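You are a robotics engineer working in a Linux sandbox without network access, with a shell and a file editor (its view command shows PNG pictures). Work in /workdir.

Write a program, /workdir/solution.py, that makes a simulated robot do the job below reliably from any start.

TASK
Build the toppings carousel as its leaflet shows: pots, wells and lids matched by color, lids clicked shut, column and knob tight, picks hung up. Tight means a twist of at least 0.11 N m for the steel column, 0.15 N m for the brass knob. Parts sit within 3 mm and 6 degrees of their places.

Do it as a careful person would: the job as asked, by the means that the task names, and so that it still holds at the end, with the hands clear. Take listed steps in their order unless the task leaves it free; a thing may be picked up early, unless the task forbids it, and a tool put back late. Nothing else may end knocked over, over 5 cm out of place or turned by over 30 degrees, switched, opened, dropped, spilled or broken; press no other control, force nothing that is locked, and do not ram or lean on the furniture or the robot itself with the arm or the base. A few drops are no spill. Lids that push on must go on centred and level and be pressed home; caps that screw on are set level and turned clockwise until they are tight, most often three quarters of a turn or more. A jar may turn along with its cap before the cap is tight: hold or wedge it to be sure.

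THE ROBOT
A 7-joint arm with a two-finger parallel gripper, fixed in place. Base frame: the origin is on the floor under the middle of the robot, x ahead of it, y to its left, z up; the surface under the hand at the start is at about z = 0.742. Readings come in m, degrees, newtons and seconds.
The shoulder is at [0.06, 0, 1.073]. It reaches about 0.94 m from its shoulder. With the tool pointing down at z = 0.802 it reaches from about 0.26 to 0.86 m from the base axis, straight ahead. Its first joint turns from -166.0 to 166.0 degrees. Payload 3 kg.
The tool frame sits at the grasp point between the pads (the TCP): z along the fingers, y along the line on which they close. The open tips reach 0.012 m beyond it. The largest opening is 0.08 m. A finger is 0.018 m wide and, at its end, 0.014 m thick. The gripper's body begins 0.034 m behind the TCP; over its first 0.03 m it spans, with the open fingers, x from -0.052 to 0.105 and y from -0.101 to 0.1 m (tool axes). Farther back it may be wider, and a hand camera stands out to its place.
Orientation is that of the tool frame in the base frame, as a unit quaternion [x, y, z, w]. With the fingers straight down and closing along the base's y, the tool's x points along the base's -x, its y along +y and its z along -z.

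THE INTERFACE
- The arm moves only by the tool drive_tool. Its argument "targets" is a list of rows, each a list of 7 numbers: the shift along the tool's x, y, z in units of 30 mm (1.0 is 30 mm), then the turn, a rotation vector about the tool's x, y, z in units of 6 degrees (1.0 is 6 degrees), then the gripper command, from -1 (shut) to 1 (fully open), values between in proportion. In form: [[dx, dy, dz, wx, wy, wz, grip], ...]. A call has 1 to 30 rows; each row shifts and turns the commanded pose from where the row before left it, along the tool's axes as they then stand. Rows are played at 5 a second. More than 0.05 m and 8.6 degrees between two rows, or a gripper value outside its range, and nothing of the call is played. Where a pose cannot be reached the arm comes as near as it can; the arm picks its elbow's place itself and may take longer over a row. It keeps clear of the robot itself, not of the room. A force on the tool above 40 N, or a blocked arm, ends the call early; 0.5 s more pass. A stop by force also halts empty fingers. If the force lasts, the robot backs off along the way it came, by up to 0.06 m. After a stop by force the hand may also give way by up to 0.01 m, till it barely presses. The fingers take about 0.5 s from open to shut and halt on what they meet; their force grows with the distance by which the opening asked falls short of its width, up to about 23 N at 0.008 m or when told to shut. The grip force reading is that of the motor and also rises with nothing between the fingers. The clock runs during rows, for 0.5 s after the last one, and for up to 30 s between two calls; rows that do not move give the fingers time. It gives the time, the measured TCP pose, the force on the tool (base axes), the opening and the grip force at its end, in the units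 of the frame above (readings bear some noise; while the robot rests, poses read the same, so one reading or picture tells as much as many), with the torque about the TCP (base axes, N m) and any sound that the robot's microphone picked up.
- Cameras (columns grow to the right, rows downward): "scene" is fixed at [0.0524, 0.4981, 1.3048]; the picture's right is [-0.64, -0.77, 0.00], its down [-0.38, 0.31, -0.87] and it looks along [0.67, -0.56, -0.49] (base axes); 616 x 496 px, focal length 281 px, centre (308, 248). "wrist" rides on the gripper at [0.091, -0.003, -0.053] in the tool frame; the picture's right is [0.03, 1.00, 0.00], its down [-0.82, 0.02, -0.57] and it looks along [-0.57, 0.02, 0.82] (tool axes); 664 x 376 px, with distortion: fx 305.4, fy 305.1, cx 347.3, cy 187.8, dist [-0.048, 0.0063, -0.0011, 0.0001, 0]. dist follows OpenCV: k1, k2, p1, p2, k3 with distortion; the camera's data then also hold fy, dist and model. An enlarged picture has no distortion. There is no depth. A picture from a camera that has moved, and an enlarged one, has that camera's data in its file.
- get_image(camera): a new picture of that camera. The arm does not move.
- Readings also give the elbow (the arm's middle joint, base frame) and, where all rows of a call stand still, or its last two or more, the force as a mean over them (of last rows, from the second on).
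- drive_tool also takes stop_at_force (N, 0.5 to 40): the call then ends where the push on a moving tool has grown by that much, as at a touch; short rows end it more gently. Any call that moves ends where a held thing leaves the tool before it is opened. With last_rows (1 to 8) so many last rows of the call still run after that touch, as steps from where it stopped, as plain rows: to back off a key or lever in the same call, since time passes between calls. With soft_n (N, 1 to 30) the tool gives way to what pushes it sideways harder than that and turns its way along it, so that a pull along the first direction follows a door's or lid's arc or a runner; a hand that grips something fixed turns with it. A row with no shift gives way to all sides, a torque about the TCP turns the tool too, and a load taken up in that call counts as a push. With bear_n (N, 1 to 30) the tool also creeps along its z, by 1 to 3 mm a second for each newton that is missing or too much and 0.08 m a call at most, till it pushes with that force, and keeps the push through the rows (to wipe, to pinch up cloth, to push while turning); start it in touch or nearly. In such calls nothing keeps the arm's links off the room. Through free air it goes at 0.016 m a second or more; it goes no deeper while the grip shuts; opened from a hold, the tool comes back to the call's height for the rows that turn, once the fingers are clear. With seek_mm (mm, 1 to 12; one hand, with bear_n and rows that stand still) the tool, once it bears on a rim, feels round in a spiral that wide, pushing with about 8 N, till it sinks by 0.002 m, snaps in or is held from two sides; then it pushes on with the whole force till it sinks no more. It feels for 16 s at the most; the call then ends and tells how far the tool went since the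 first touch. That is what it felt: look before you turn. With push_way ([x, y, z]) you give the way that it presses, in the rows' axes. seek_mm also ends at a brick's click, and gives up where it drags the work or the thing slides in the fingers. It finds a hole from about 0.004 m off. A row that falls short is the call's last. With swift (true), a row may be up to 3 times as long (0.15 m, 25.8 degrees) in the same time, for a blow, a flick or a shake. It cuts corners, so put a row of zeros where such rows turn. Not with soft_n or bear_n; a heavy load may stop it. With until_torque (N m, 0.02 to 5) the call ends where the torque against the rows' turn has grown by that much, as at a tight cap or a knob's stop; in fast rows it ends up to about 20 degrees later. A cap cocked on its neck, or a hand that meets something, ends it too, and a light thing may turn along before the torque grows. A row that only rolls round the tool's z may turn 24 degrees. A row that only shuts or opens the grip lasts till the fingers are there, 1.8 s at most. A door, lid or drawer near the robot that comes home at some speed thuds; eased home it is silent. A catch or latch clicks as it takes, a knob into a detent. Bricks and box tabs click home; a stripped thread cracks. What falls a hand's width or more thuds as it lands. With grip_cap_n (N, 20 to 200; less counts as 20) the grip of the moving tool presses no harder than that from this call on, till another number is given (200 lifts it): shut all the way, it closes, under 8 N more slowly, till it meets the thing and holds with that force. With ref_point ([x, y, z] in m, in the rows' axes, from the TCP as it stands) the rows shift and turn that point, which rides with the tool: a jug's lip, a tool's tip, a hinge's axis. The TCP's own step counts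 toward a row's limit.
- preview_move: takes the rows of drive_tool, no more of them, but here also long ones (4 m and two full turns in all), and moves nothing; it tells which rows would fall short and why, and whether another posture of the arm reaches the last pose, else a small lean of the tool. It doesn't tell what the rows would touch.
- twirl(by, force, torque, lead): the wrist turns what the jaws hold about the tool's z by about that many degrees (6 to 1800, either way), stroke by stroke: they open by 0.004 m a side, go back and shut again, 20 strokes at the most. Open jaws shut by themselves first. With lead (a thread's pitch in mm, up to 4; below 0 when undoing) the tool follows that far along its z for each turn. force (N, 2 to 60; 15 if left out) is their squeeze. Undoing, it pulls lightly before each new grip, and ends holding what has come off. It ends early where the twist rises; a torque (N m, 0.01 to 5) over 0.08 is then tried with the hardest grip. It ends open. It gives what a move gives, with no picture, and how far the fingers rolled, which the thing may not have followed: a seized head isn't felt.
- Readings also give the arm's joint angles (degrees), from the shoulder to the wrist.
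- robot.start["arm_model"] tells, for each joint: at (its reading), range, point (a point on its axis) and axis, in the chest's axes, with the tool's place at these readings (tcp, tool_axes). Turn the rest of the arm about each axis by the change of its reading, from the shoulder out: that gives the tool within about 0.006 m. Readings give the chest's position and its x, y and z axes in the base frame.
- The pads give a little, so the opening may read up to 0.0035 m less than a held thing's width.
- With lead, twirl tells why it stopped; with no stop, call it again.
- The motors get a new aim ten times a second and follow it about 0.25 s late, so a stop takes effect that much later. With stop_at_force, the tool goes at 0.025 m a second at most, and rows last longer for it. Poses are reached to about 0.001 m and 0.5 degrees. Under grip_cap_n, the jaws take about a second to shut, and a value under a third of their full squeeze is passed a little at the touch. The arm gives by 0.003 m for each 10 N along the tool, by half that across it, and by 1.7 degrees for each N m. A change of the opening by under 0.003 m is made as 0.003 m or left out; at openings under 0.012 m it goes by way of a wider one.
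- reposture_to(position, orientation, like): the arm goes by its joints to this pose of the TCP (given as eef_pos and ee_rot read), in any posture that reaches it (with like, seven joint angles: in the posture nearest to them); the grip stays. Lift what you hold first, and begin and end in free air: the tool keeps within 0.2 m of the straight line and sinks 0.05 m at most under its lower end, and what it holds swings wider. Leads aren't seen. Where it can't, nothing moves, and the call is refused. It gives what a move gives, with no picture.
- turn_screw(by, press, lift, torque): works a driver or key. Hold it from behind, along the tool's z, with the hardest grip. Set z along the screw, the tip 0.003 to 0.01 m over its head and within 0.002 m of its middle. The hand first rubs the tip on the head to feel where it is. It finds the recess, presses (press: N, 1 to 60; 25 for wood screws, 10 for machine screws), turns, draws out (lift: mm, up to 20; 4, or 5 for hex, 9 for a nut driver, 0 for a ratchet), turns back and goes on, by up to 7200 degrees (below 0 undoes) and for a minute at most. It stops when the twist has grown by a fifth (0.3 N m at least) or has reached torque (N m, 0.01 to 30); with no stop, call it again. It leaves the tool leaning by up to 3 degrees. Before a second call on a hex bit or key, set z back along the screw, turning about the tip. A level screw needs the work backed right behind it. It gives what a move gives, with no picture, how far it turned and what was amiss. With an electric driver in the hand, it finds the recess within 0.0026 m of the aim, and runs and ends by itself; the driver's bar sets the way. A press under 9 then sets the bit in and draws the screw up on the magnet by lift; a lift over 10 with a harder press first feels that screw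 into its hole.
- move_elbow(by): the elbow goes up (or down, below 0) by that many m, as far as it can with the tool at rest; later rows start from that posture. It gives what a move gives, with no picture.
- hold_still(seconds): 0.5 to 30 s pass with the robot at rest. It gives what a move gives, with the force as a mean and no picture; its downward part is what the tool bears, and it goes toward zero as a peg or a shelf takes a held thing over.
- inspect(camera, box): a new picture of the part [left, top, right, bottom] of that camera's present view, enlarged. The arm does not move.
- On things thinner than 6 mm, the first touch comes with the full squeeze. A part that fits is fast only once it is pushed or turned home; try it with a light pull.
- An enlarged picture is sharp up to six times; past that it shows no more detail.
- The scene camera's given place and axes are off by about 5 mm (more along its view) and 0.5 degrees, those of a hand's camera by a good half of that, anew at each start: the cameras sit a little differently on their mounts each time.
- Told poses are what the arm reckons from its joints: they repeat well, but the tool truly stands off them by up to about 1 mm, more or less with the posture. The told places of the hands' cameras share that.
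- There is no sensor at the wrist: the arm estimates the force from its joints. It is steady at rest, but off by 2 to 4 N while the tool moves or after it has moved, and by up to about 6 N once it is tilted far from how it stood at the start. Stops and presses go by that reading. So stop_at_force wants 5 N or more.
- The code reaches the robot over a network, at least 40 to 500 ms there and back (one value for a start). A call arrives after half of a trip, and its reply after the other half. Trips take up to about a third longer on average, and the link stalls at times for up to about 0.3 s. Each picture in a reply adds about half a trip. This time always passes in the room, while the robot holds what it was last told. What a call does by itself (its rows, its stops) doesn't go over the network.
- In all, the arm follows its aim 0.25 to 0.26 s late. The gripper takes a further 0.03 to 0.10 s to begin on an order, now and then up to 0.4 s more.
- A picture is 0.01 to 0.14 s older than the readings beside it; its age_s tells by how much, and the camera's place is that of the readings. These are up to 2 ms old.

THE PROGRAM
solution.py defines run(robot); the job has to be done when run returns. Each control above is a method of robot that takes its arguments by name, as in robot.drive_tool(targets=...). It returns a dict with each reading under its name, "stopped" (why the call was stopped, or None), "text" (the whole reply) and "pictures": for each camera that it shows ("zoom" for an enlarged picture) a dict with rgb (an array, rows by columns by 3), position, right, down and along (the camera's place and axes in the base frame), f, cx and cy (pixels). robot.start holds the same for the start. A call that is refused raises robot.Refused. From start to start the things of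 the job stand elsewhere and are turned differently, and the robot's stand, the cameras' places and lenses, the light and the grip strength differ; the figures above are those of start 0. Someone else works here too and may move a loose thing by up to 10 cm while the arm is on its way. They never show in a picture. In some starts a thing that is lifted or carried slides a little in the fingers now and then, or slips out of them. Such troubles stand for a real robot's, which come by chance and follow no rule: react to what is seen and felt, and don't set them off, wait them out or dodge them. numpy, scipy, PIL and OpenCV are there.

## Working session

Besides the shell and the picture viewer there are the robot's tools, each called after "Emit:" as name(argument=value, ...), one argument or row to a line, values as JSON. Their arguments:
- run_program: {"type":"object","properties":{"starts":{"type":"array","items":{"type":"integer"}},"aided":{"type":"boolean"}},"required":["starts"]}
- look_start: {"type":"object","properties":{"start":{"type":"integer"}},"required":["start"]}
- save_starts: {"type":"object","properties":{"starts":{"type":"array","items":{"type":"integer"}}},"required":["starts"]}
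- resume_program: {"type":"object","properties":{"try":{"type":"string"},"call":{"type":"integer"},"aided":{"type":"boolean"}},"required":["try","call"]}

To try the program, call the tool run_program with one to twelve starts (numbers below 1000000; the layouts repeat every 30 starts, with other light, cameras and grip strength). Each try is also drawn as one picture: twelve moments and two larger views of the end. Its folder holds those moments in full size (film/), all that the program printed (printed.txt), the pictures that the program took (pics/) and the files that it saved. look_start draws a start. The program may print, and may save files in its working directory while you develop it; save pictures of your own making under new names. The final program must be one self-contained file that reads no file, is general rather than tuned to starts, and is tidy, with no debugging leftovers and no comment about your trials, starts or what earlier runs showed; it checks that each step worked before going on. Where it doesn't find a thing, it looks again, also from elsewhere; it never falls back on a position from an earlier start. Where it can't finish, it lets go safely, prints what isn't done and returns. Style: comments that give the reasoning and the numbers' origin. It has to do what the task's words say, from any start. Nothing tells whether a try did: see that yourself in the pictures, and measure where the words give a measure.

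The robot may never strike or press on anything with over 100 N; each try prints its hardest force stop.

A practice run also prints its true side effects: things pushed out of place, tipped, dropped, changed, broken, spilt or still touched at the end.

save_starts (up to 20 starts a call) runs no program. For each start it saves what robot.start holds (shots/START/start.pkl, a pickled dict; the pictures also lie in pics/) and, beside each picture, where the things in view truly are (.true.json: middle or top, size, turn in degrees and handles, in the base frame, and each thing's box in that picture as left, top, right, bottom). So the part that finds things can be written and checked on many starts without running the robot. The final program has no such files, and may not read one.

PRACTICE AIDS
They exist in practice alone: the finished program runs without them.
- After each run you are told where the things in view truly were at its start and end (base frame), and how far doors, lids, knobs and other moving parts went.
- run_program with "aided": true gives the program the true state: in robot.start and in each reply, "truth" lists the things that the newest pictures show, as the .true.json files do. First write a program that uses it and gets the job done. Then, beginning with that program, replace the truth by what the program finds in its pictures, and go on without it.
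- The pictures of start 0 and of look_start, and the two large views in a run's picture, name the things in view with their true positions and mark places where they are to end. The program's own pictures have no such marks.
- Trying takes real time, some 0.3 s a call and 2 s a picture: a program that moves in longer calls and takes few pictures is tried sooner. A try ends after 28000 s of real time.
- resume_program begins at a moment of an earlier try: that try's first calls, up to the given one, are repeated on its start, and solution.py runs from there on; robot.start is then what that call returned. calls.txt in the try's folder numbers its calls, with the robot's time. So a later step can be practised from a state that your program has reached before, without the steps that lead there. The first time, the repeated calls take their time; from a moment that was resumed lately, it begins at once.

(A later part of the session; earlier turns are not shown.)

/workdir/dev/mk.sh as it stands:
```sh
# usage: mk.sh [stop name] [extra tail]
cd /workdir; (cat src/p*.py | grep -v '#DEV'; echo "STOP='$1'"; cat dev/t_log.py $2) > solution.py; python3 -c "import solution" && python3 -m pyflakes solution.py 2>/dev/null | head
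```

```bash
cd /workdir && cat src/p6_hands.py dev/t_log.py dev/sum.py && bash dev/mk.sh
```

```text
# ---------------------------------------------------------------- handling a part

class Hands(Bench):
    """Takes parts up, sets them down, and stands them up again after a fall."""

    def __init__(self, robot):
        super().__init__(robot)
        self.held = None  # name of the part in the fingers

    def opening_for(self, body, spare=0.014):
        return min(2 * GRIPS[body.kind][0] * MM * self.scale + spare, WIDEST)

    @staticmethod
    def grasp_pose(body, yaw, lean):
        """The tool's pose that holds a body: as deep as the fingertips may go."""
        _, height, floor = GRIPS[body.kind]
        if body.kind == "column" and body.fallen:  # nearer its middle, or its weight swings it
            height = 60
        axes, contact = attitude(yaw, lean), body.up(height)
        lowest = body.span[0] if body.fallen else body.up(floor)[2]
        tips = TIP * np.cos(np.radians(lean)) + 9 * MM * abs(np.sin(np.radians(lean)))
        short = max(lowest + 1.3 * MM + tips - contact[2], 0) / np.cos(np.radians(lean))
        return contact - short * axes[:, 2], axes

    def choose_grasp(self, body, obstacles):
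        """(merit, yaw, lean) with which to take a part: straight down where that goes.

        Over a fallen part the hand leans toward the top end, which leaves it most swing to
        stand it up, and with the camera uppermost, which then sees the part from the side.
        """
        yaws = bearing(body.foot) + np.arange(0, 360, 12)
        choices = [(yaws, lean)
                   for lean in (LEANS.get(body.kind, 0), 12, 22, 0, -12, -22, 30, -30, -40)]
        if body.fallen:
            yaws = yaws if body.tilt > 170 else np.array([angle_of(body.axis)])
            choices = [(yaws + turn, lean) for less in range(0, 64, 4)
                       for turn, lean in ((0, less - 48), (180, 32 - less))]
        if body.kind == "pick":  # its point has to show
            choices = choices[::2] + choices[1::2]
        offers = []
        for yaws, lean in choices:
            offers += [(self.merit(obstacles, *self.grasp_pose(body, yaw, lean),
                                   self.opening_for(body)), yaw, lean) for yaw in yaws]
            if max(offers)[0] > AMPLE:
                break
        return max(offers)

    def remeasure(self, name):
        """Looks at a part again. Gives how far it is from where it was thought to be."""
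        before = self.parts[name]
        body = self.sight(name, before)
        if body is None:
            self.lose(name)
            raise Trouble(f"the {name} is not where it was")
        self.parts[name] = body
        return apart(body.middle, before.middle)

    def grip(self, name, yaw, lean):
        """Shuts the fingers on a part. It is measured at each stage, as someone may move it."""
        arm, body = self.arm, self.parts[name]
        tcp, axes = self.grasp_pose(body, yaw, lean)
        clear = body.span[1] - tcp[2] + TIP + 0.008  # the fingertips just over its top
        arm.opening = self.opening_for(body)
        self.travel(tcp + UP * (clear + 0.04), axes)
        self.remeasure(name)
        if body.fallen and body.tilt < 170:
            yaw += angle_of(self.parts[name].axis) - angle_of(body.axis)
        tcp, axes = self.grasp_pose(self.parts[name], yaw, lean)
        self.drive(arm.settle(tcp + UP * clear, axes))
        if self.remeasure(name) > (8 if body.fallen else 3) * MM:
            raise Trouble(f"the {name} moved")
        tcp, axes = self.grasp_pose(self.parts[name], yaw, lean)
        if arm.feel(tcp, axes, 5 * MM) > 3 * MM:
            raise Trouble("the fingers met something")
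        arm.jaws(0)
        if not self.spans(body):
            arm.jaws(self.opening_for(body))
            raise Trouble(f"the fingers missed the {name}")

    def spans(self, body):
        """Whether the opening is that of this part; the pads give by up to 3.5 mm."""
        return abs(self.arm.width + MM - self.opening_for(body, 0)) < 3.5 * MM

    def take(self, name):
        """Grips a part, notes how it sits in the fingers, and lifts it."""
        arm = self.arm
        if arm.askew:
            self.park()
        merit, yaw, lean = self.choose_grasp(self.parts[name], self.obstacles(name))
        if merit < SCANT:
            raise Unreachable(f"no way to the {name}")
        self.grip(name, yaw, lean)
        body = self.parts.pop(name)
        load = body.in_frame(arm.tcp, arm.axes)
        # The jaws have centred it and set it square to them.
        square = Rotation.align_vectors([load.axis * [1, 0, 1]], [load.axis])[0].as_matrix()
        load = load.swung(square, load.pivot).shifted(-load.pivot * [0, 1, 0])
        # It still rests where it was, so its height is known. That fixes its size as this
        # picture shows it, and by that size later pictures tell its distance.
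        view = arm.view(body.middle, body.bulk + 0.006, from_hand=True)
        load = fit([view], load, shift=(1, 0.3, 0.1), size=0.01)
        self.held, self.load = name, replace(load, kind=kind_of(name))
        lift = 0.056 * self.scale if body.kind == "handle" else 0.012  # a pick leaves its block
        stuck = arm.feel(arm.aim[0] + UP * lift, pace=5 * MM, force=12) > 5 * MM
        self.drive(stuck and f"the {name} is stuck")

    def check_load(self, pushed=False):
        """Measures the held part, which may have slid in the fingers. Tells whether it has."""
        arm, load = self.arm, self.load
        view = arm.view(arm.tcp + arm.axes @ load.middle, load.bulk + 0.008, from_hand=True)
        others = [body.in_frame(arm.tcp, arm.axes) for body in self.others()]
        self.load = slid(view, load, others, pushed)
        return self.load is not load

    @property
    def slant(self):
        """The angle between the held part's axis and the tool's."""
        return 180 - self.load.tilt

    def carrying(self, foot, yaw, tilt=0.0):
        """The tool's pose that brings the held part's foot there, with its axis at that tilt."""
        lean = np.degrees(np.arctan2(-self.load.axis[0], -self.load.axis[2]))  # holds it upright
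        axes = attitude(yaw, lean - np.copysign(tilt, lean + 10))
        sunk = (self.load.skin - self.load.foot) @ axes[2]  # a tilted part rests on its rim
        return foot - axes @ self.load.foot - UP * sunk.min(), axes

    def choose_yaw(self, pose_at, opening, yaws=range(0, 360, 6), roll=0, skipped=()):
        """(merit, yaw) of the best pose_at(yaw) that leaves room to `roll` on clockwise."""
        obstacles = self.obstacles(*skipped)
        return max(((min(self.merit(obstacles, *pose_at(yaw - turn), opening)
                         for turn in np.linspace(0, roll, 1 + roll // 25)), yaw) for yaw in yaws),
                   default=(-1.0, 0))

    def release(self):
        """Lets go and draws the fingers off upwards."""
        arm = self.arm
        body = replace(self.load.from_frame(arm.tcp, arm.axes), scale=self.scale)
        self.parts[self.held], self.held, self.load = body, None, None
        arm.jaws(self.opening_for(body, LOOSE))
        self.drive(arm.move(at_height(arm.aim[0], body.span[1] + TIP + 0.015), pace=0.01))

    def free_spots(self, radius):
        """Bare places in easy reach, out of the carousel's way; the near ones first."""
        taken = ~self.top | (self.heights > 0.012)
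        taken |= distances(self.parts["base"].foot) < SHAPES["turntable"].radius + 0.03
        for body in self.others():
            taken |= distances(body.middle) < (body.bulk if body.fallen else body.radius)
        room = ndimage.distance_transform_edt(~taken) * CELL - radius
        merit = 6 * np.minimum(room, 0.045) - distances(self.arm.tcp) - 9 * (abs(OUT - 0.57) > 0.16)
        for _ in range(3):
            spot = PLAN.reshape(-1, 3)[merit.argmax()]
            merit[distances(spot) < 0.08] = -np.inf
            yield spot + UP * self.table

    def choose_rest(self):
        """Spot, yaw and tilt at which to let the held part go: upright, or so nearly that it
        rights itself, if the hand can swing that far. Else on its side and across the arm,
        so that the next grip can lean enough. A pick can only lie."""
        load = self.load
        tilts = (88, 70, 50) if load.kind == "pick" else (0, 6, 12, 90, 98, 106, 180)
        spots = list(self.free_spots(load.radius + 0.07 * (self.slant > 45)))
        for tilt in tilts:
            for spot in spots:
                yaws = range(0, 360, 12)
                if tilt > 45:
                    yaws = [yaw for yaw in yaws if abs(heading(yaw - bearing(spot))[0]) < 0.55]
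                merit, yaw = self.choose_yaw(lambda yaw: self.carrying(spot, yaw, tilt),
                                             self.opening_for(load, LOOSE), yaws)
                if merit > 0:
                    return spot, yaw, tilt
        raise Trouble(f"no room to put the {self.held} down")

    def put_down(self):
        arm, name = self.arm, self.held
        spot, yaw, tilt = self.choose_rest()
        self.travel(*self.carrying(spot + UP * 0.02, yaw, tilt))
        self.check_load()
        self.drive(arm.move(*self.carrying(spot + UP * 0.008, yaw, tilt)))
        arm.feel(*self.carrying(spot - UP * 0.002, yaw, tilt), force=6)
        self.release()
        body = self.parts[name]
        rest = min([0, *FALLEN.get(body.kind, ())], key=lambda rest: abs(rest - tilt))
        settling = turned(turn_of(righting(body.axis)) * (1 - rest / max(body.tilt, 1)))
        self.parts[name] = body.swung(settling, body.middle).resting(self.table)


# ======== DEV logging
import pickle, traceback
np.set_printoptions(precision=1, suppress=True, linewidth=200)
_K={'base':'carousel base','ring':'brass ring','turntable':'bamboo turntable','hanger':'pick hanger','pick':'fruit pick','column':'steel column','knob':'brass knob'}
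class D: truth=[]; n=0; t=0; out=[]; views=[]; stop=globals().get('STOP'); b=None
def L(*a): D.out.append('%4d '%D.t+' '.join(str(x) for x in a))
def _near(name,body):
    n=_K.get(kind_of(name)) or name.replace(' pot',' topping pot').replace(' lid',' pot lid')
    c=[t for t in D.truth if t['name']==n]
    return min(c,key=lambda t:np.linalg.norm(t['centre']-body.middle)) if c else None
def _tru(name,body):
    t=_near(name,body)
    if not t: return ''
    return 'err%s tilt %s/%.1f yaw %s'%(turned(-UP*yaw_of(D.b.arm.axes))@(body.middle-t['centre'])*1000,t.get('tilt'),body.tilt,t.get('yaw'))
def _shot(tag,v,b,others=(),extra=None):
    im=(255*(v.rgb/255.)**.75).astype(np.uint8)
    for p in v.edges(b,others)[1]:
        if abs(p).max()<1e4: cv2.circle(im,(int(p[0]*16),int(p[1]*16)),16,(0,255,0),-1,cv2.LINE_AA,4)
    D.n+=1; D.views.append(dict(n=D.n,tag=tag,over=cv2.imencode('.jpg',im[::-1,::-1,::-1])[1],raw=cv2.imencode('.jpg',v.rgb,[1,97])[1],told=v.told,axes=v.told_axes,f=v.f,c=v.centre,hand=v.hand,mount=v.camera.mount,white=v.camera.white,body=(b.kind,b.foot,b.axes,b.scale),others=[(o.kind,o.foot,o.axes,o.scale) for o in others],extra=extra)); return '#%d'%D.n
class _R:
    def __init__(s,r): s.r=r; s.start=r.start; s.Refused=r.Refused; s.k=0
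    def __getattr__(s,n):
        def f(**k):
            r=getattr(s.r,n)(**k); s.k+=1; D.t=r.get('time_s',D.t)
            if r.get('truth') and n in('inspect','get_image'): D.truth=r['truth']
            st=str(r.get('stopped') or '')
            if n not in('inspect','get_image','hold_still') and (n!='drive_tool' or st or r.get('heard') or abs(np.array(r['wrist_force'])).max()>9):
                L('   c%d'%s.k,n if n!='drive_tool' else '',k.get('stop_at_force',''),np.array(r['eef_pos'])*1000,'w%.1f'%(r['width']*1000),'F',np.array(r['wrist_force']),'touch' if 'as was asked' in st else st[:70],r.get('heard') or '',r.get('fingers rolled') or '')
            return r
        return f
def _wrap(cls,n,after):
    f=getattr(cls,n)
    def g(s,*a,**k):
        r=f(s,*a,**k); after(s,r,*a,**k); return r
    setattr(cls,n,g)
_wrap(Arm,'view',lambda s,r,*a,**k:setattr(D,'view',r))
_wrap(Builder,'__init__',lambda s,r,*a:setattr(D,'b',s))
def _s(s,r,name,body,*a,**k):
    o=s.others(name)+([s.load.from_frame(s.arm.tcp,s.arm.axes)] if s.load else []); b=r or body
    L('  sight',name,_shot(name,D.view,b,o),'NONE' if r is None else '','sup %.2f'%D.view.support(b,o),'moved',(b.foot-body.foot)[:2]*1000,'d%.0f'%(1000*np.linalg.norm(D.view.eye-b.middle)),_tru(name,b))
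_wrap(Bench,'sight',_s)
def _c(s,r,*a,**k):
    L('  take' if a else '  load',s.held,_shot('load',D.view,s.load),'SLID %.1f'%(np.linalg.norm(s.load.skin-D.load.skin,axis=1).max()*1000) if r else '','sup %.2f'%D.view.support(s.load),s.load.foot*1000,'ax %.1f'%np.degrees(np.arctan2(s.load.axis[0],-s.load.axis[2])),_tru(s.held,s.load.from_frame(s.arm.tcp,s.arm.axes)) if not a else 'sc %.3f'%(s.load.scale/s.scale)); D.load=s.load
_wrap(Hands,'check_load',_c); _wrap(Hands,'take',_c)
def _f(s,r,tcp,axes=None,*a,**k):
    b=D.b
    if b.held and axes is not None and not k and b.held==ORDER[len(b.built)-1]: L('  missing %.1f'%b.missing(b.held),'off',(turned(-UP*yaw_of(s.axes))@(s.tcp+s.axes@b.load.foot-b.home(b.held).foot))[:2]*1000)
_wrap(Arm,'feel',_f)
_wrap(Builder,'thread_catches',lambda s,r,*a:L('NOTE','caught' if r else 'free'))
_wrap(Builder,'borne_twist',lambda s,r,*a:L('NOTE','T%.2f'%r))
_wrap(Builder,'drag_turntable',lambda s,r,*a:L('NOTE','drag'))
_wrap(Builder,'choose_way_in',lambda s,r,*a:L('  way %.1f'%(r[0]*1000),r[1:]))
_wrap(Hands,'choose_rest',lambda s,r,*a:L('NOTE','put-%s%d'%(s.held.split()[-1],r[2])))
_wrap(Hands,'choose_grasp',lambda s,r,*a:L('  grasp %.1f'%(r[0]*1000),np.array(r[1:])))
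_wrap(Hands,'grip',lambda s,r,n,y,l:l and L('NOTE','L%d'%l))
_wrap(Bench,'calibrate',lambda s,r:L('cal',s.arm.camera.mount*[1e3,1e3,1e3,1,1,1],'table %.4f scale %.3f'%(s.table,s.scale),_tru('base',s.parts['base'])))
def _sv(s,r,views,names,near,*a):
    if len(names)<4:
        for n in names:
            t=_near(n,s.parts.get(n,s.parts['base']))
            L('SURVEY',n,*([s.parts[n].middle*1000,'tilt %.0f'%s.parts[n].tilt] if n in s.parts else ['not found']),'true',t and (t['centre'],t.get('tilt')),*[_shot('sv',v,s.parts.get(n,s.parts['base']),s.others(n),(n,near,s.table)) for v in views[:4]])
_wrap(Bench,'survey',_sv)
class _Stop(Exception): pass
def _state(s):
    pickle.dump(dict(parts={n:(o.kind,o.foot,o.axes,o.scale) for n,o in s.parts.items()},mount=s.arm.camera.mount,white=s.arm.camera.white,start=s.robot.start if s.robot.k<99 else None,**{k:getattr(s,k) for k in('table','scale','heights','top','clutter','built','slots','last_at')}),open('state%d.pkl'%len(s.built),'wb'))
_wrap(Bench,'take_stock',lambda s,r:(L('STOCK call',s.robot.k),_state(s)))
def _m(s,r,name):
    if D.truth and len(s.built)%2:
        s.robot.get_image(camera='scene')
        for n,b in s.parts.items():
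            t=_near(n,b)
            if t and np.linalg.norm(t['centre']-b.middle)>.006 and n not in PICKS: L('NOTE STALE',n,np.round((t['centre']-b.middle)*1000))
    L('DONE',name,'call',s.robot.k,'j',np.array(s.arm.reply['joint angles']).astype(int))
    if name in('column','purple pot','purple lid','knob'): _state(s)
    if name==D.stop: raise _Stop
_wrap(Builder,'mount',_m)
_print=print
def print(*a): L('>>>',*a); L('   j',np.array(D.b.arm.reply['joint angles']),D.b.arm.tcp*1000,D.b.arm.reply['text'][-160:].replace('\n','|') if 'short' in str(a) else '')
_run=run
def run(robot):
    try: _run(_R(robot))
    except _Stop: pass
    except Exception: print(traceback.format_exc()[-700:])
    _print(D.out[-2][:90])
    open('log.txt','w').write('\n'.join(D.out)+'\n'); pickle.dump(D.views,open('views.pkl','wb'))
import sys,glob,re
for d in sorted(x for a in sys.argv[1:] for x in glob.glob(f'/workdir/runs/*{a}*/log.txt')):
    out=[];cur=[]
    for l in open(d):
        w=l.split()
        if len(w)<2: continue
        if w[1]=='missing': cur.append('%.0f'%float(w[2]))
        elif 'SLID' in l: cur.append('S'+w[w.index('SLID')+1])
        elif ' twirl ' in l: cur.append('tw')
        elif w[1]=='>>>': cur.append('<%s %s>'%(w[0],' '.join(w[2:]).replace('Mishap: ','').replace('the ','').replace('is not where it was.','gone')[:44]))
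        elif w[1]=='NOTE' and w[2]=='L15': pass
        elif w[1]=='NOTE': cur.append(' '.join(w[2:]))
        elif 'NONE' in l: cur.append('none'+re.search(r'#\d+',l)[0])
        m=re.search(r' (thud|crack)',l)
        if m and w[1][0]=='c': cur.append(m[1])
        if w[1]=='DONE':
            if len(cur)>1: out.append(''.join(x[:3] for x in w[2:w.index('call')])+':'+','.join(cur))
            cur=[]
    print(d.split('/')[-2],' | '.join(out+[','.join(cur)]))
```

Emit:
run_program(
  starts=[103,109,112,113,114,119,124,115,116,121,122,128],
  aided=true,
)

```text
start 103: the program ran to its end; ended at 1477 s after 738 calls; force stops 0; side effects: none; picture: runs/025_start103/film.png
truly, at the start (base frame, m): carousel base middle [0.655, 0.046, 0.766], turned 9.0 degrees; brass ring middle [0.656, -0.075, 0.737], turned -97.0 degrees; bamboo turntable middle [0.797, 0.323, 0.747], turned -108.0 degrees; pick hanger middle [0.357, 0.054, 0.739], turned 179.0 degrees; red topping pot middle [0.623, 0.173, 0.756], turned -65.0 degrees; blue topping pot middle [0.509, 0.277, 0.756], turned 98.0 degrees; green topping pot middle [0.478, 0.133, 0.756], turned 64.0 degrees; yellow topping pot middle [0.566, 0.358, 0.756], turned -29.0 degrees; purple topping pot middle [0.381, 0.346, 0.756], turned 80.0 degrees; fruit pick middle [0.709, -0.268, 0.778], turned 121.0 degrees; fruit pick middle [0.686, -0.305, 0.778], turned 41.0 degrees; fruit pick middle [0.664, -0.341, 0.778], turned -79.0 degrees; steel column middle [0.727, -0.137, 0.785], turned 67.0 degrees; brass knob middle [0.799, 0.063, 0.743], turned -42.0 degrees; red pot lid middle [0.384, -0.179, 0.738], turned -167.0 degrees; blue pot lid middle [0.483, 0.043, 0.738], turned -31.0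 degrees
truly, at the end (base frame, m): bamboo turntable middle [0.653, 0.045, 0.774], turned -125.0 degrees; pick hanger middle [0.653, 0.047, 0.879], turned -113.0 degrees; red topping pot middle [0.607, 0.079, 0.788], turned -129.0 degrees; blue topping pot middle [0.607, 0.013, 0.788], turned 146.0 degrees; green topping pot middle [0.671, -0.008, 0.788], turned -156.0 degrees; yellow topping pot middle [0.711, 0.046, 0.788], turned 116.0 degrees; purple topping pot middle [0.67, 0.101, 0.788], turned -8.0 degrees; fruit pick middle [0.67, 0.059, 0.87], turned 117.0 degrees; fruit pick middle [0.633, 0.055, 0.87], turned 9.0 degrees; fruit pick middle [0.657, 0.025, 0.87], turned 85.0 degrees; steel column middle [0.654, 0.046, 0.843], turned -156.0 degrees; brass knob middle [0.654, 0.046, 0.898], turned 97.0 degrees; red pot lid middle [0.607, 0.079, 0.811], turned -123.0 degrees; blue pot lid middle [0.607, 0.013, 0.811], turned -34.0 degrees; green pot lid middle [0.671, -0.008, 0.811], turned 33.0 degrees; yellow pot lid middle [0.711, 0.046, 0.811], turned -42.0 degrees
1476 >>> The carousel is built.

start 109: the program ran to its end; ended at 1550 s after 768 calls; force stops 0; side effects: none; picture: runs/025_start109/film.png
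truly, at the start (base frame, m): carousel base middle [0.589, 0.202, 0.777], turned -66.0 degrees; brass ring middle [0.497, 0.124, 0.749], turned -163.0 degrees; bamboo turntable middle [0.789, 0.442, 0.759], turned -63.0 degrees; pick hanger middle [0.672, -0.04, 0.751], turned 73.0 degrees; red topping pot middle [0.517, 0.382, 0.767], turned 115.0 degrees; blue topping pot middle [0.616, 0.358, 0.767], turned 97.0 degrees; green topping pot middle [0.613, 0.439, 0.767], turned 138.0 degrees; yellow topping pot middle [0.382, 0.266, 0.767], turned -72.0 degrees; purple topping pot middle [0.576, 0.567, 0.767], turned 97.0 degrees; fruit pick middle [0.84, -0.048, 0.79], turned -158.0 degrees; fruit pick middle [0.855, -0.089, 0.79], turned -21.0 degrees; fruit pick middle [0.87, -0.129, 0.79], turned -8.0 degrees; steel column middle [0.787, 0.183, 0.797], turned 69.0 degrees; brass knob middle [0.751, 0.283, 0.755], turned -87.0 degrees; red pot lid middle [0.419, -0.117, 0.75], turned 167.0 degrees; blue pot lid middle [0.701, 0.023, 0.75], turned -126.0 degrees
truly, at the end (base frame, m): bamboo turntable middle [0.589, 0.204, 0.786], turned -95.0 degrees; pick hanger middle [0.59, 0.205, 0.891], turned 92.0 degrees; red topping pot middle [0.531, 0.211, 0.8], turned 118.0 degrees; blue topping pot middle [0.566, 0.153, 0.8], turned 173.0 degrees; green topping pot middle [0.631, 0.168, 0.8], turned -156.0 degrees; yellow topping pot middle [0.639, 0.235, 0.8], turned -8.0 degrees; purple topping pot middle [0.577, 0.26, 0.8], turned -122.0 degrees; fruit pick middle [0.58, 0.186, 0.882], turned 169.0 degrees; fruit pick middle [0.579, 0.223, 0.882], turned -49.0 degrees; fruit pick middle [0.612, 0.205, 0.882], turned 152.0 degrees; steel column middle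 [0.589, 0.206, 0.855], turned -145.0 degrees; brass knob middle [0.589, 0.206, 0.91], turned -110.0 degrees; red pot lid middle [0.531, 0.211, 0.823], turned 62.0 degrees; blue pot lid middle [0.566, 0.153, 0.823], turned -108.0 degrees; green pot lid middle [0.631, 0.168, 0.823], turned -24.0 degrees; yellow pot lid middle [0.639, 0.235, 0.823], turned 170.0 degrees
1550 >>> The carousel is built.

start 112: the program ran to its end; ended at 106 s after 42 calls; force stops 0; side effects: none; picture: runs/025_start112/film.png
truly, at the start (base frame, m): carousel base middle [0.376, -0.328, 0.775], turned 46.0 degrees; brass ring middle [0.255, -0.626, 0.746], turned -77.0 degrees; bamboo turntable middle [0.66, -0.404, 0.756], turned -64.0 degrees; pick hanger middle [0.351, -0.562, 0.748], turned -117.0 degrees; red topping pot middle [0.516, -0.098, 0.765], turned -60.0 degrees; blue topping pot middle [0.476, -0.214, 0.765], turned 44.0 degrees; green topping pot middle [0.598, -0.26, 0.765], turned -38.0 degrees; yellow topping pot middle [0.497, -0.292, 0.765], turned -48.0 degrees; purple topping pot middle [0.404, -0.16, 0.765], turned 47.0 degrees; fruit pick middle [0.404, -0.66, 0.788], turned -69.0 degrees; fruit pick middle [0.363, -0.676, 0.788], turned -63.0 degrees; fruit pick middle [0.322, -0.691, 0.788], turned -158.0 degrees; steel column middle [0.552, -0.581, 0.794], turned 43.0 degrees; brass knob middle [0.442, -0.48, 0.752], turned 163.0 degrees; red pot lid middle [0.46, -0.567, 0.746], turned -21.0 degrees; blue pot lid middle [0.24, -0.264, 0.746], turned 83.0 degrees
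truly, at the end (base frame, m): carousel base middle [0.376, -0.328, 0.775], turned 46.0 degrees; brass ring middle [0.255, -0.626, 0.746], turned -77.0 degrees; bamboo turntable middle [0.66, -0.404, 0.756], turned -64.0 degrees; pick hanger middle [0.351, -0.562, 0.748], turned -117.0 degrees; red topping pot middle [0.516, -0.098, 0.765], turned -60.0 degrees; blue topping pot middle [0.476, -0.214, 0.765], turned 44.0 degrees; green topping pot middle [0.598, -0.26, 0.765], turned -38.0 degrees; yellow topping pot middle [0.497, -0.292, 0.765], turned -48.0 degrees; purple topping pot middle [0.404, -0.16, 0.765], turned 47.0 degrees; fruit pick middle [0.404, -0.66, 0.788], turned -69.0 degrees; fruit pick middle [0.363, -0.676, 0.788], turned -63.0 degrees; fruit pick middle [0.322, -0.691, 0.788], turned -158.0 degrees; steel column middle [0.552, -0.581, 0.794], turned 43.0 degrees; brass knob middle [0.442, -0.48, 0.752], turned 163.0 degrees; red pot lid middle [0.46, -0.567, 0.746], turned -21.0 degrees; blue pot lid middle [0.24, -0.264, 0.746], turned 83.0 degrees
 105 >>> Not done: ring, turntable, column, red pot, blue pot, green pot, yellow pot, purp

start 113: the program ran to its end; ended at 1394 s after 753 calls; force stops 0; side effects: none; picture: runs/025_start113/film.png
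truly, at the start (base frame, m): carousel base middle [0.6, 0.191, 0.775], turned -99.0 degrees; brass ring middle [0.752, 0.061, 0.745], turned 27.0 degrees; bamboo turntable middle [0.79, 0.471, 0.755], turned -53.0 degrees; pick hanger middle [0.455, 0.12, 0.747], turned -161.0 degrees; red topping pot middle [0.651, 0.466, 0.764], turned 6.0 degrees; blue topping pot middle [0.616, 0.309, 0.764], turned -90.0 degrees; green topping pot middle [0.517, 0.366, 0.764], turned 167.0 degrees; yellow topping pot middle [0.385, 0.521, 0.764], turned 7.0 degrees; purple topping pot middle [0.489, 0.479, 0.764], turned 32.0 degrees; fruit pick middle [0.773, -0.017, 0.788], turned 114.0 degrees; fruit pick middle [0.765, -0.062, 0.788], turned -63.0 degrees; fruit pick middle [0.757, -0.107, 0.788], turned 57.0 degrees; steel column middle [0.748, 0.157, 0.795], turned 124.0 degrees; brass knob middle [0.772, 0.224, 0.751], turned -51.0 degrees; red pot lid middle [0.585, -0.139, 0.746], turned -113.0 degrees; blue pot lid middle [0.842, 0.149, 0.746], turned 45.0 degrees
truly, at the end (base frame, m): bamboo turntable middle [0.6, 0.188, 0.783], turned -96.0 degrees; pick hanger middle [0.6, 0.189, 0.894], turned -148.0 degrees; red topping pot middle [0.541, 0.195, 0.799], turned 4.0 degrees; blue topping pot middle [0.576, 0.135, 0.799], turned -50.0 degrees; green topping pot middle [0.646, 0.149, 0.799], turned -119.0 degrees; yellow topping pot middle [0.653, 0.22, 0.799], turned 85.0 degrees; purple topping pot middle [0.587, 0.249, 0.799], turned 139.0 degrees; fruit pick middle [0.589, 0.169, 0.884], turned 70.0 degrees; fruit pick middle [0.588, 0.208, 0.884], turned -81.0 degrees; fruit pick middle [0.622, 0.191, 0.884], turned -173.0 degrees; steel column middle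 [0.6, 0.19, 0.856], turned 161.0 degrees; brass knob middle [0.6, 0.19, 0.914], turned -106.0 degrees; red pot lid middle [0.541, 0.195, 0.822], turned -49.0 degrees; blue pot lid middle [0.576, 0.135, 0.822], turned 46.0 degrees; green pot lid middle [0.646, 0.149, 0.822], turned -36.0 degrees; yellow pot lid middle [0.653, 0.22, 0.822], turned 127.0 degrees
1393 >>> The carousel is built.

start 114: the program ran to its end; ended at 479 s after 219 calls; force stops 0; side effects: none; picture: runs/025_start114/film.png
truly, at the start (base frame, m): carousel base middle [0.593, 0.196, 0.774], turned -39.0 degrees; brass ring middle [0.363, 0.028, 0.743], turned 125.0 degrees; bamboo turntable middle [0.747, 0.429, 0.754], turned -161.0 degrees; pick hanger middle [0.443, 0.104, 0.745], turned -100.0 degrees; red topping pot middle [0.438, 0.226, 0.763], turned 42.0 degrees; blue topping pot middle [0.501, 0.456, 0.763], turned 113.0 degrees; green topping pot middle [0.581, 0.3, 0.763], turned -154.0 degrees; yellow topping pot middle [0.351, 0.271, 0.763], turned -100.0 degrees; purple topping pot middle [0.484, 0.364, 0.763], turned -162.0 degrees; fruit pick middle [0.79, -0.086, 0.788], turned -16.0 degrees; fruit pick middle [0.778, -0.132, 0.788], turned 154.0 degrees; fruit pick middle [0.766, -0.178, 0.788], turned 67.0 degrees; steel column middle [0.765, 0.047, 0.796], turned 117.0 degrees; brass knob middle [0.739, 0.2, 0.75], turned -38.0 degrees; red pot lid middle [0.527, -0.046, 0.744], turned -166.0 degrees; blue pot lid middle [0.444, -0.112, 0.744], turned -171.0 degrees
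truly, at the end (base frame, m): carousel base middle [0.593, 0.196, 0.774], turned -39.0 degrees; brass ring middle [0.426, 0.065, 0.743], turned -171.0 degrees; bamboo turntable middle [0.747, 0.429, 0.754], turned -161.0 degrees; pick hanger middle [0.454, 0.118, 0.745], turned -115.0 degrees; red topping pot middle [0.438, 0.226, 0.763], turned 42.0 degrees; blue topping pot middle [0.501, 0.456, 0.763], turned 113.0 degrees; green topping pot middle [0.581, 0.3, 0.763], turned -154.0 degrees; yellow topping pot middle [0.351, 0.271, 0.763], turned -100.0 degrees; purple topping pot middle [0.484, 0.364, 0.763], turned -162.0 degrees; fruit pick middle [0.79, -0.086, 0.788], turned -16.0 degrees; fruit pick middle [0.778, -0.132, 0.788], turned 154.0 degrees; fruit pick middle [0.766, -0.178, 0.788], turned 67.0 degrees; steel column middle [0.765, 0.047, 0.796], turned 117.0 degrees; brass knob middle [0.739, 0.2, 0.75], turned -38.0 degrees; red pot lid middle [0.527, -0.046, 0.744], turned -166.0 degrees; blue pot lid middle [0.444, -0.112, 0.744], turned -171.0 degrees
 478 >>> Not done: ring, turntable, column, red pot, blue pot, green pot, yellow pot, purp

start 119: the program ran to its end; ended at 421 s after 233 calls; force stops 0; side effects: none; picture: runs/025_start119/film.png
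truly, at the start (base frame, m): carousel base middle [0.517, 0.331, 0.776], turned 88.0 degrees; brass ring middle [0.459, -0.013, 0.746], turned 51.0 degrees; bamboo turntable middle [0.69, 0.607, 0.756], turned -81.0 degrees; pick hanger middle [0.68, 0.192, 0.748], turned -97.0 degrees; red topping pot middle [0.384, 0.38, 0.765], turned -150.0 degrees; blue topping pot middle [0.442, 0.494, 0.765], turned -155.0 degrees; green topping pot middle [0.537, 0.548, 0.765], turned -180.0 degrees; yellow topping pot middle [0.564, 0.489, 0.765], turned -131.0 degrees; purple topping pot middle [0.516, 0.628, 0.765], turned 85.0 degrees; fruit pick middle [0.725, 0.062, 0.789], turned 131.0 degrees; fruit pick middle [0.748, 0.022, 0.789], turned -134.0 degrees; fruit pick middle [0.772, -0.018, 0.789], turned -142.0 degrees; steel column middle [0.757, 0.288, 0.797], turned 130.0 degrees; brass knob middle [0.708, 0.335, 0.752], turned -24.0 degrees; red pot lid middle [0.47, 0.064, 0.746], turned 108.0 degrees; blue pot lid middle [0.439, 0.25, 0.746], turned 28.0 degrees
truly, at the end (base frame, m): carousel base middle [0.517, 0.331, 0.776], turned 88.0 degrees; brass ring middle [0.517, 0.331, 0.762], turned 89.0 degrees; bamboo turntable middle [0.722, 0.663, 0.756], turned -82.0 degrees; pick hanger middle [0.68, 0.192, 0.748], turned -97.0 degrees; red topping pot middle [0.384, 0.38, 0.765], turned -150.0 degrees; blue topping pot middle [0.442, 0.494, 0.765], turned -155.0 degrees; green topping pot middle [0.537, 0.548, 0.765], turned -180.0 degrees; yellow topping pot middle [0.564, 0.489, 0.765], turned -131.0 degrees; purple topping pot middle [0.516, 0.628, 0.765], turned 85.0 degrees; fruit pick middle [0.725, 0.062, 0.789], turned 131.0 degrees; fruit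 pick middle [0.748, 0.022, 0.789], turned -134.0 degrees; fruit pick middle [0.772, -0.018, 0.789], turned -142.0 degrees; steel column middle [0.757, 0.288, 0.797], turned 130.0 degrees; brass knob middle [0.708, 0.335, 0.752], turned -24.0 degrees; red pot lid middle [0.47, 0.064, 0.746], turned 108.0 degrees; blue pot lid middle [0.441, 0.162, 0.746], turned 31.0 degrees
 420 >>> Not done: turntable, column, red pot, blue pot, green pot, yellow pot, purple pot

start 124: the program ran to its end; ended at 1347 s after 771 calls; force stops 0; side effects: none; picture: runs/025_start124/film.png
truly, at the start (base frame, m): carousel base middle [0.667, 0.137, 0.774], turned -90.0 degrees; brass ring middle [0.758, -0.009, 0.745], turned 41.0 degrees; bamboo turntable middle [0.819, 0.357, 0.755], turned -84.0 degrees; pick hanger middle [0.616, -0.077, 0.747], turned -176.0 degrees; red topping pot middle [0.664, 0.344, 0.764], turned 121.0 degrees; blue topping pot middle [0.583, 0.298, 0.764], turned 72.0 degrees; green topping pot middle [0.544, 0.247, 0.764], turned -132.0 degrees; yellow topping pot middle [0.691, 0.435, 0.764], turned -29.0 degrees; purple topping pot middle [0.522, 0.331, 0.764], turned 67.0 degrees; fruit pick middle [0.807, -0.113, 0.787], turned -138.0 degrees; fruit pick middle [0.792, -0.155, 0.787], turned -47.0 degrees; fruit pick middle [0.777, -0.197, 0.787], turned 161.0 degrees; steel column middle [0.835, 0.076, 0.794], turned 107.0 degrees; brass knob middle [0.764, 0.167, 0.751], turned -139.0 degrees; red pot lid middle [0.604, 0.0, 0.746], turned -106.0 degrees; blue pot lid middle [0.622, -0.211, 0.746], turned -172.0 degrees
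truly, at the end (base frame, m): bamboo turntable middle [0.668, 0.135, 0.783], turned -72.0 degrees; pick hanger middle [0.667, 0.137, 0.891], turned -144.0 degrees; red topping pot middle [0.611, 0.117, 0.798], turned 84.0 degrees; blue topping pot middle [0.667, 0.077, 0.798], turned 145.0 degrees; green topping pot middle [0.723, 0.118, 0.798], turned -33.0 degrees; yellow topping pot middle [0.703, 0.184, 0.798], turned -141.0 degrees; purple topping pot middle [0.632, 0.184, 0.798], turned 26.0 degrees; fruit pick middle [0.689, 0.139, 0.882], turned 152.0 degrees; fruit pick middle [0.654, 0.154, 0.882], turned -53.0 degrees; fruit pick middle [0.658, 0.117, 0.882], turned 135.0 degrees; steel column middle [0.667, 0.137, 0.854], turned -71.0 degrees; brass knob middle [0.667, 0.137, 0.911], turned -28.0 degrees; red pot lid middle [0.611, 0.117, 0.821], turned -116.0 degrees; blue pot lid middle [0.667, 0.077, 0.821], turned -132.0 degrees; green pot lid middle [0.723, 0.118, 0.821], turned -72.0 degrees; yellow pot lid middle [0.703, 0.184, 0.821], turned 91.0 degrees
1346 >>> The carousel is built.

start 115: the program ran to its end; ended at 1535 s after 810 calls; force stops 2, the hardest at 55 N; side effects: none; picture: runs/025_start115/film.png
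truly, at the start (base frame, m): carousel base middle [0.65, 0.213, 0.778], turned 179.0 degrees; brass ring middle [0.755, -0.073, 0.747], turned 131.0 degrees; bamboo turntable middle [0.752, 0.548, 0.757], turned -79.0 degrees; pick hanger middle [0.577, 0.017, 0.749], turned -105.0 degrees; red topping pot middle [0.501, 0.446, 0.767], turned -101.0 degrees; blue topping pot middle [0.399, 0.335, 0.767], turned 100.0 degrees; green topping pot middle [0.548, 0.619, 0.767], turned 103.0 degrees; yellow topping pot middle [0.361, 0.444, 0.767], turned 179.0 degrees; purple topping pot middle [0.591, 0.433, 0.767], turned 94.0 degrees; fruit pick middle [0.78, 0.107, 0.791], turned -18.0 degrees; fruit pick middle [0.759, 0.065, 0.791], turned -7.0 degrees; fruit pick middle [0.739, 0.022, 0.791], turned -132.0 degrees; steel column middle [0.776, 0.233, 0.799], turned 79.0 degrees; brass knob middle [0.819, 0.258, 0.753], turned 146.0 degrees; red pot lid middle [0.552, 0.268, 0.748], turned 68.0 degrees; blue pot lid middle [0.901, -0.009, 0.748], turned -78.0 degrees
truly, at the end (base frame, m): bamboo turntable middle [0.65, 0.212, 0.787], turned -119.0 degrees; pick hanger middle [0.651, 0.214, 0.901], turned -78.0 degrees; red topping pot middle [0.595, 0.243, 0.802], turned -163.0 degrees; blue topping pot middle [0.604, 0.171, 0.802], turned 98.0 degrees; green topping pot middle [0.676, 0.156, 0.802], turned 140.0 degrees; yellow topping pot middle [0.713, 0.22, 0.802], turned -98.0 degrees; purple topping pot middle [0.662, 0.274, 0.802], turned 19.0 degrees; fruit pick middle [0.668, 0.197, 0.891], turned 56.0 degrees; fruit pick middle [0.659, 0.235, 0.891], turned -51.0 degrees; fruit pick middle [0.628, 0.21, 0.891], turned -171.0 degrees; steel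 column middle [0.651, 0.213, 0.862], turned 91.0 degrees; brass knob middle [0.651, 0.213, 0.922], turned -65.0 degrees; red pot lid middle [0.595, 0.243, 0.827], turned 65.0 degrees; blue pot lid middle [0.604, 0.171, 0.827], turned -77.0 degrees; green pot lid middle [0.676, 0.156, 0.827], turned 81.0 degrees; yellow pot lid middle [0.713, 0.22, 0.827], turned -168.0 degrees
1534 >>> The carousel is built.

start 116: the program ran to its end; ended at 1466 s after 823 calls; force stops 0; side effects: none; picture: runs/025_start116/film.png
truly, at the start (base frame, m): carousel base middle [0.716, 0.108, 0.772], turned 169.0 degrees; brass ring middle [0.497, 0.027, 0.742], turned -126.0 degrees; bamboo turntable middle [0.789, 0.331, 0.752], turned -51.0 degrees; pick hanger middle [0.513, 0.132, 0.744], turned 23.0 degrees; red topping pot middle [0.618, 0.292, 0.762], turned -73.0 degrees; blue topping pot middle [0.517, 0.224, 0.762], turned 56.0 degrees; green topping pot middle [0.568, 0.326, 0.762], turned 168.0 degrees; yellow topping pot middle [0.428, 0.192, 0.762], turned 169.0 degrees; purple topping pot middle [0.618, 0.439, 0.762], turned 64.0 degrees; fruit pick middle [0.809, -0.146, 0.786], turned 91.0 degrees; fruit pick middle [0.79, -0.188, 0.786], turned -174.0 degrees; fruit pick middle [0.772, -0.231, 0.786], turned -165.0 degrees; steel column middle [0.811, 0.11, 0.793], turned 78.0 degrees; brass knob middle [0.857, 0.158, 0.748], turned 13.0 degrees; red pot lid middle [0.445, -0.142, 0.743], turned 156.0 degrees; blue pot lid middle [0.699, -0.019, 0.743], turned -26.0 degrees
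truly, at the end (base frame, m): bamboo turntable middle [0.718, 0.107, 0.781], turned -65.0 degrees; pick hanger middle [0.717, 0.108, 0.894], turned 7.0 degrees; red topping pot middle [0.661, 0.082, 0.797], turned -77.0 degrees; blue topping pot middle [0.724, 0.047, 0.797], turned 168.0 degrees; green topping pot middle [0.778, 0.096, 0.797], turned -21.0 degrees; yellow topping pot middle [0.747, 0.162, 0.797], turned 71.0 degrees; purple topping pot middle [0.675, 0.152, 0.797], turned 26.0 degrees; fruit pick middle [0.735, 0.122, 0.884], turned 115.0 degrees; fruit pick middle [0.696, 0.117, 0.884], turned 152.0 degrees; fruit pick middle [0.72, 0.087, 0.884], turned 166.0 degrees; steel column middle [0.717, 0.108, 0.855], turned -74.0 degrees; brass knob middle [0.717, 0.108, 0.914], turned 2.0 degrees; red pot lid middle [0.661, 0.082, 0.821], turned -159.0 degrees; blue pot lid middle [0.724, 0.047, 0.821], turned -150.0 degrees; green pot lid middle [0.778, 0.096, 0.821], turned 87.0 degrees; yellow pot lid middle [0.747, 0.162, 0.821], turned 177.0 degrees
1465 >>> The carousel is built.

start 121: the program ran to its end; ended at 1347 s after 839 calls; force stops 0; side effects: none; picture: runs/025_start121/film.png
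truly, at the start (base frame, m): carousel base middle [0.679, 0.043, 0.783], turned -6.0 degrees; brass ring middle [0.47, 0.061, 0.754], turned 126.0 degrees; bamboo turntable middle [0.828, 0.214, 0.764], turned -165.0 degrees; pick hanger middle [0.398, -0.06, 0.756], turned 163.0 degrees; red topping pot middle [0.672, 0.331, 0.773], turned -19.0 degrees; blue topping pot middle [0.659, 0.183, 0.773], turned 103.0 degrees; green topping pot middle [0.441, 0.113, 0.773], turned -19.0 degrees; yellow topping pot middle [0.618, 0.275, 0.773], turned 102.0 degrees; purple topping pot middle [0.512, 0.215, 0.773], turned 57.0 degrees; fruit pick middle [0.774, -0.116, 0.796], turned 171.0 degrees; fruit pick middle [0.773, -0.16, 0.796], turned 14.0 degrees; fruit pick middle [0.772, -0.204, 0.796], turned -49.0 degrees; steel column middle [0.764, -0.037, 0.802], turned 84.0 degrees; brass knob middle [0.812, -0.056, 0.76], turned 57.0 degrees; red pot lid middle [0.568, -0.223, 0.755], turned -127.0 degrees; blue pot lid middle [0.71, -0.113, 0.755], turned -29.0 degrees
truly, at the end (base frame, m): bamboo turntable middle [0.678, 0.045, 0.791], turned -169.0 degrees; pick hanger middle [0.679, 0.045, 0.898], turned -178.0 degrees; red topping pot middle [0.667, 0.102, 0.806], turned -128.0 degrees; blue topping pot middle [0.62, 0.052, 0.806], turned 127.0 degrees; green topping pot middle [0.654, -0.007, 0.806], turned 28.0 degrees; yellow topping pot middle [0.721, 0.005, 0.806], turned 144.0 degrees; purple topping pot middle [0.731, 0.073, 0.806], turned 52.0 degrees; fruit pick middle [0.679, 0.065, 0.889], turned 115.0 degrees; fruit pick middle [0.66, 0.033, 0.889], turned -20.0 degrees; fruit pick middle [0.699, 0.035, 0.889], turned 62.0 degrees; steel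 column middle [0.679, 0.045, 0.861], turned -160.0 degrees; brass knob middle [0.679, 0.045, 0.917], turned -87.0 degrees; red pot lid middle [0.667, 0.102, 0.829], turned 50.0 degrees; blue pot lid middle [0.62, 0.052, 0.829], turned -20.0 degrees; green pot lid middle [0.654, -0.007, 0.829], turned 152.0 degrees; yellow pot lid middle [0.721, 0.005, 0.829], turned 132.0 degrees
1347 >>> The carousel is built.

start 122: the program ran to its end; ended at 1035 s after 588 calls; force stops 0; side effects: none; picture: runs/025_start122/film.png
truly, at the start (base frame, m): carousel base middle [0.597, 0.055, 0.772], turned 77.0 degrees; brass ring middle [0.648, -0.099, 0.741], turned 170.0 degrees; bamboo turntable middle [0.78, 0.284, 0.752], turned -82.0 degrees; pick hanger middle [0.405, -0.036, 0.743], turned 2.0 degrees; red topping pot middle [0.477, 0.44, 0.761], turned 75.0 degrees; blue topping pot middle [0.535, 0.326, 0.761], turned 74.0 degrees; green topping pot middle [0.638, 0.256, 0.761], turned -88.0 degrees; yellow topping pot middle [0.629, 0.359, 0.761], turned 90.0 degrees; purple topping pot middle [0.574, 0.206, 0.761], turned 74.0 degrees; fruit pick middle [0.771, -0.127, 0.785], turned 80.0 degrees; fruit pick middle [0.753, -0.171, 0.785], turned -56.0 degrees; fruit pick middle [0.735, -0.214, 0.785], turned 119.0 degrees; steel column middle [0.827, 0.1, 0.793], turned 71.0 degrees; brass knob middle [0.747, 0.119, 0.747], turned -153.0 degrees; red pot lid middle [0.602, -0.155, 0.742], turned 132.0 degrees; blue pot lid middle [0.733, 0.016, 0.742], turned 63.0 degrees
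truly, at the end (base frame, m): bamboo turntable middle [0.597, 0.054, 0.781], turned -93.0 degrees; pick hanger middle [0.598, 0.055, 0.895], turned -9.0 degrees; red topping pot middle [0.535, 0.059, 0.796], turned 54.0 degrees; blue topping pot middle [0.573, -0.003, 0.796], turned 101.0 degrees; green topping pot middle [0.644, 0.016, 0.796], turned 39.0 degrees; yellow topping pot middle [0.649, 0.089, 0.796], turned -97.0 degrees; purple topping pot middle [0.58, 0.116, 0.796], turned 47.0 degrees; fruit pick middle [0.771, -0.127, 0.785], turned 80.0 degrees; fruit pick middle [0.753, -0.171, 0.785], turned -56.0 degrees; fruit pick middle [0.735, -0.214, 0.785], turned 119.0 degrees; steel column middle [0.597, 0.055, 0.856], turned -91.0 degrees; brass knob middle [0.816, 0.206, 0.747], turned 129.0 degrees; red pot lid middle [0.535, 0.059, 0.821], turned 174.0 degrees; blue pot lid middle [0.573, -0.003, 0.821], turned -9.0 degrees; green pot lid middle [0.644, 0.016, 0.821], turned -136.0 degrees; yellow pot lid middle [0.649, 0.089, 0.821], turned 104.0 degrees
1035 >>> Not done: knob, first pick, second pick, third pick.

start 128: the program ran to its end; ended at 931 s after 444 calls; force stops 0; side effects: none; picture: runs/025_start128/film.png
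truly, at the start (base frame, m): carousel base middle [0.338, 0.403, 0.772], turned -128.0 degrees; brass ring middle [0.7, 0.401, 0.744], turned 38.0 degrees; bamboo turntable middle [0.262, 0.817, 0.754], turned -131.0 degrees; pick hanger middle [0.635, 0.313, 0.746], turned 66.0 degrees; red topping pot middle [0.276, 0.608, 0.762], turned 51.0 degrees; blue topping pot middle [0.146, 0.627, 0.762], turned 43.0 degrees; green topping pot middle [0.053, 0.474, 0.762], turned -143.0 degrees; yellow topping pot middle [0.087, 0.704, 0.762], turned -159.0 degrees; purple topping pot middle [0.264, 0.541, 0.762], turned 151.0 degrees; fruit pick middle [0.582, 0.549, 0.785], turned 0.0 degrees; fruit pick middle [0.61, 0.516, 0.785], turned 19.0 degrees; fruit pick middle [0.638, 0.483, 0.785], turned -93.0 degrees; steel column middle [0.523, 0.626, 0.791], turned 175.0 degrees; brass knob middle [0.379, 0.58, 0.75], turned 91.0 degrees; red pot lid middle [0.508, 0.324, 0.745], turned -79.0 degrees; blue pot lid middle [0.333, 0.271, 0.745], turned 20.0 degrees
truly, at the end (base frame, m): bamboo turntable middle [0.339, 0.401, 0.781], turned -104.0 degrees; pick hanger middle [0.635, 0.313, 0.746], turned 66.0 degrees; red topping pot middle [0.283, 0.416, 0.795], turned 29.0 degrees; blue topping pot middle [0.308, 0.353, 0.794], turned 42.0 degrees; green topping pot middle [0.369, 0.349, 0.797], turned -75.0 degrees; yellow topping pot middle [0.087, 0.704, 0.762], turned -159.0 degrees; purple topping pot middle [0.264, 0.541, 0.762], turned 151.0 degrees; fruit pick middle [0.582, 0.549, 0.785], turned 0.0 degrees; fruit pick middle [0.61, 0.516, 0.785], turned 19.0 degrees; fruit pick middle [0.638, 0.483, 0.785], turned -93.0 degrees; steel column middle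 [0.339, 0.402, 0.849], turned 8.0 degrees; brass knob middle [0.379, 0.58, 0.75], turned 91.0 degrees; red pot lid middle [0.508, 0.324, 0.745], turned -79.0 degrees; blue pot lid middle [0.333, 0.271, 0.745], turned 20.0 degrees; green pot lid middle [0.535, 0.417, 0.745], turned -19.0 degrees; yellow pot lid middle [0.58, 0.251, 0.745], turned 99.0 degrees
 931 >>> Not done: green pot, yellow pot, purple pot, red lid, blue lid, green lid, yellow
```

```bash
cd /workdir; python3 dev/sum.py 025_ | sed 's/T-\?0\.0[0-9],//g'
```

```text
025_start103 tur:put-knob0,L12,0 | col:6,caught,tw,tw,T0.14,T0.18,T0.10,T0.15 | purlid:none#114,<921 purple lid gone>,0 | han:L12,27,1 | kno:8,caught,tw,tw,T0.14,T0.25,T0.18,T0.22 | <1476 The carousel is built.>
025_start109 rin:36,S4.2,11 | tur:L22,32,S1.7,0 | col:S1.7,9,9,3,caught,tw,tw,T0.42,T0.46,T0.27 | han:26,1 | kno:8,caught,tw,tw,tw,T0.33,T0.17,T0.30,T0.32 | firpic:L12,1 | none#180,<1550 The carousel is built.>
025_start112 <95 Stopped: out of reach.>,<105 Not done: ring, turntable, column, red pot, >
025_start113 tur:put-pot0,put-lid0,L30,-0 | col:5,caught,tw,T0.11,tw,T0.13,T0.26,T0.26 | han:25,-0 | kno:6,caught,tw,tw,T0.15,T0.48,T0.31,T0.13,T0.21 | <1393 The carousel is built.>
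025_start114 L12,<117 it slipped out of fingers.>,L12,<167 it slipped out of fingers.>,<232 out of reach.>,<291 out of reach.>,<350 out of reach.>,<410 out of reach.>,<469 out of reach.>,<469 Stopped: ring failed 7 times.>,<478 Not done: ring, turntable, column, red pot, >
025_start115 tur:put-lid0,put-lid0,put-column0,S9.4,L12,put-knob0,L-40,-0 | col:none#37,<325 base gone>,put-column0,<336 stopped in row 1: force on tool passed its l>,S14.4,put-column0,S11.4,5,caught,tw,tw,T0.50,T0.45,T0.70 | blulid:L22,0 | yellid:S5.5,-3 | purlid:L22,1 | kno:6,caught,tw,tw,T0.48,T0.56,T0.27 | none#199,<1534 The carousel is built.>
025_start116 tur:put-column0,put-lid0,L12,put-knob0,L12,S2.9,S2.5,0 | col:none#34,<300 base gone>,put-column0,4,caught,tw,tw,T0.18,T0.10,T0.20,T0.10,T0.16 | kno:8,caught,tw,tw,tw,T0.23,T0.12,T0.23,T0.15,T0.22 | <1465 The carousel is built.>
025_start119 rin:44,43,44,S1.7,44,44,45,45,45,S2.6,45,45,45,10 | put-lid0,none#26,<260 turntable gone>,<305 out of reach.>,<326 out of reach.>,<347 out of reach.>,<368 out of reach.>,<389 out of reach.>,<410 out of reach.>,<410 Stopped: turntable failed 7 times.>,<420 Not done: turntable, column, red pot, blue p>
025_start121 rin:45,44,45,44,45,45,43,45,44,44,44,10 | tur:put-lid0,put-column0,S2.3,L-40,put-knob0,L12,-0 | col:6,caught,tw,tw,T0.19,T0.32,T0.42 | kno:5,caught,tw,tw,T0.27,T0.32,T0.11,T0.30 | <1347 The carousel is built.>
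025_start122 col:10,4,caught,tw,tw,T0.32,T0.24,T0.19 | <950 it slipped out of fingers.>,<990 no way to knob.>,<994 no way to knob.>,<1002 no way to knob.>,<1010 no way to knob.>,<1018 no way to knob.>,<1025 no way to knob.>,<1025 Stopped: knob failed 7 times.>,<1035 Not done: knob, first pick, second pick, thi>
025_start124 tur:put-knob0,L22,-0 | col:6,caught,tw,tw,T0.16,T0.27,T0.14 | grelid:S2.6,0 | han:26,1 | kno:thud,<915 it slipped out of fingers.>,L12,put-knob0,7,caught,tw,tw,T0.17,T0.19,T0.15,T0.21,T0.30 | <1346 The carousel is built.>
025_start128 tur:L22,-0 | col:4,caught,tw,tw,T0.13,T0.28,T0.15 | <469 it slipped out of fingers.>,none#52,none#54,<543 green pot is not to be seen.>,none#65,none#67,<618 green pot is not to be seen.>,none#78,none#80,<693 green pot is not to be seen.>,none#91,none#93,<767 green pot is not to be seen.>,none#104,none#106,<842 green pot is not to be seen.>,none#117,none#119,<917 green pot is not to be seen.>,<917 Stopped: green pot failed 7 times.>,<931 Not done: green pot, yellow pot, purple pot,>
```

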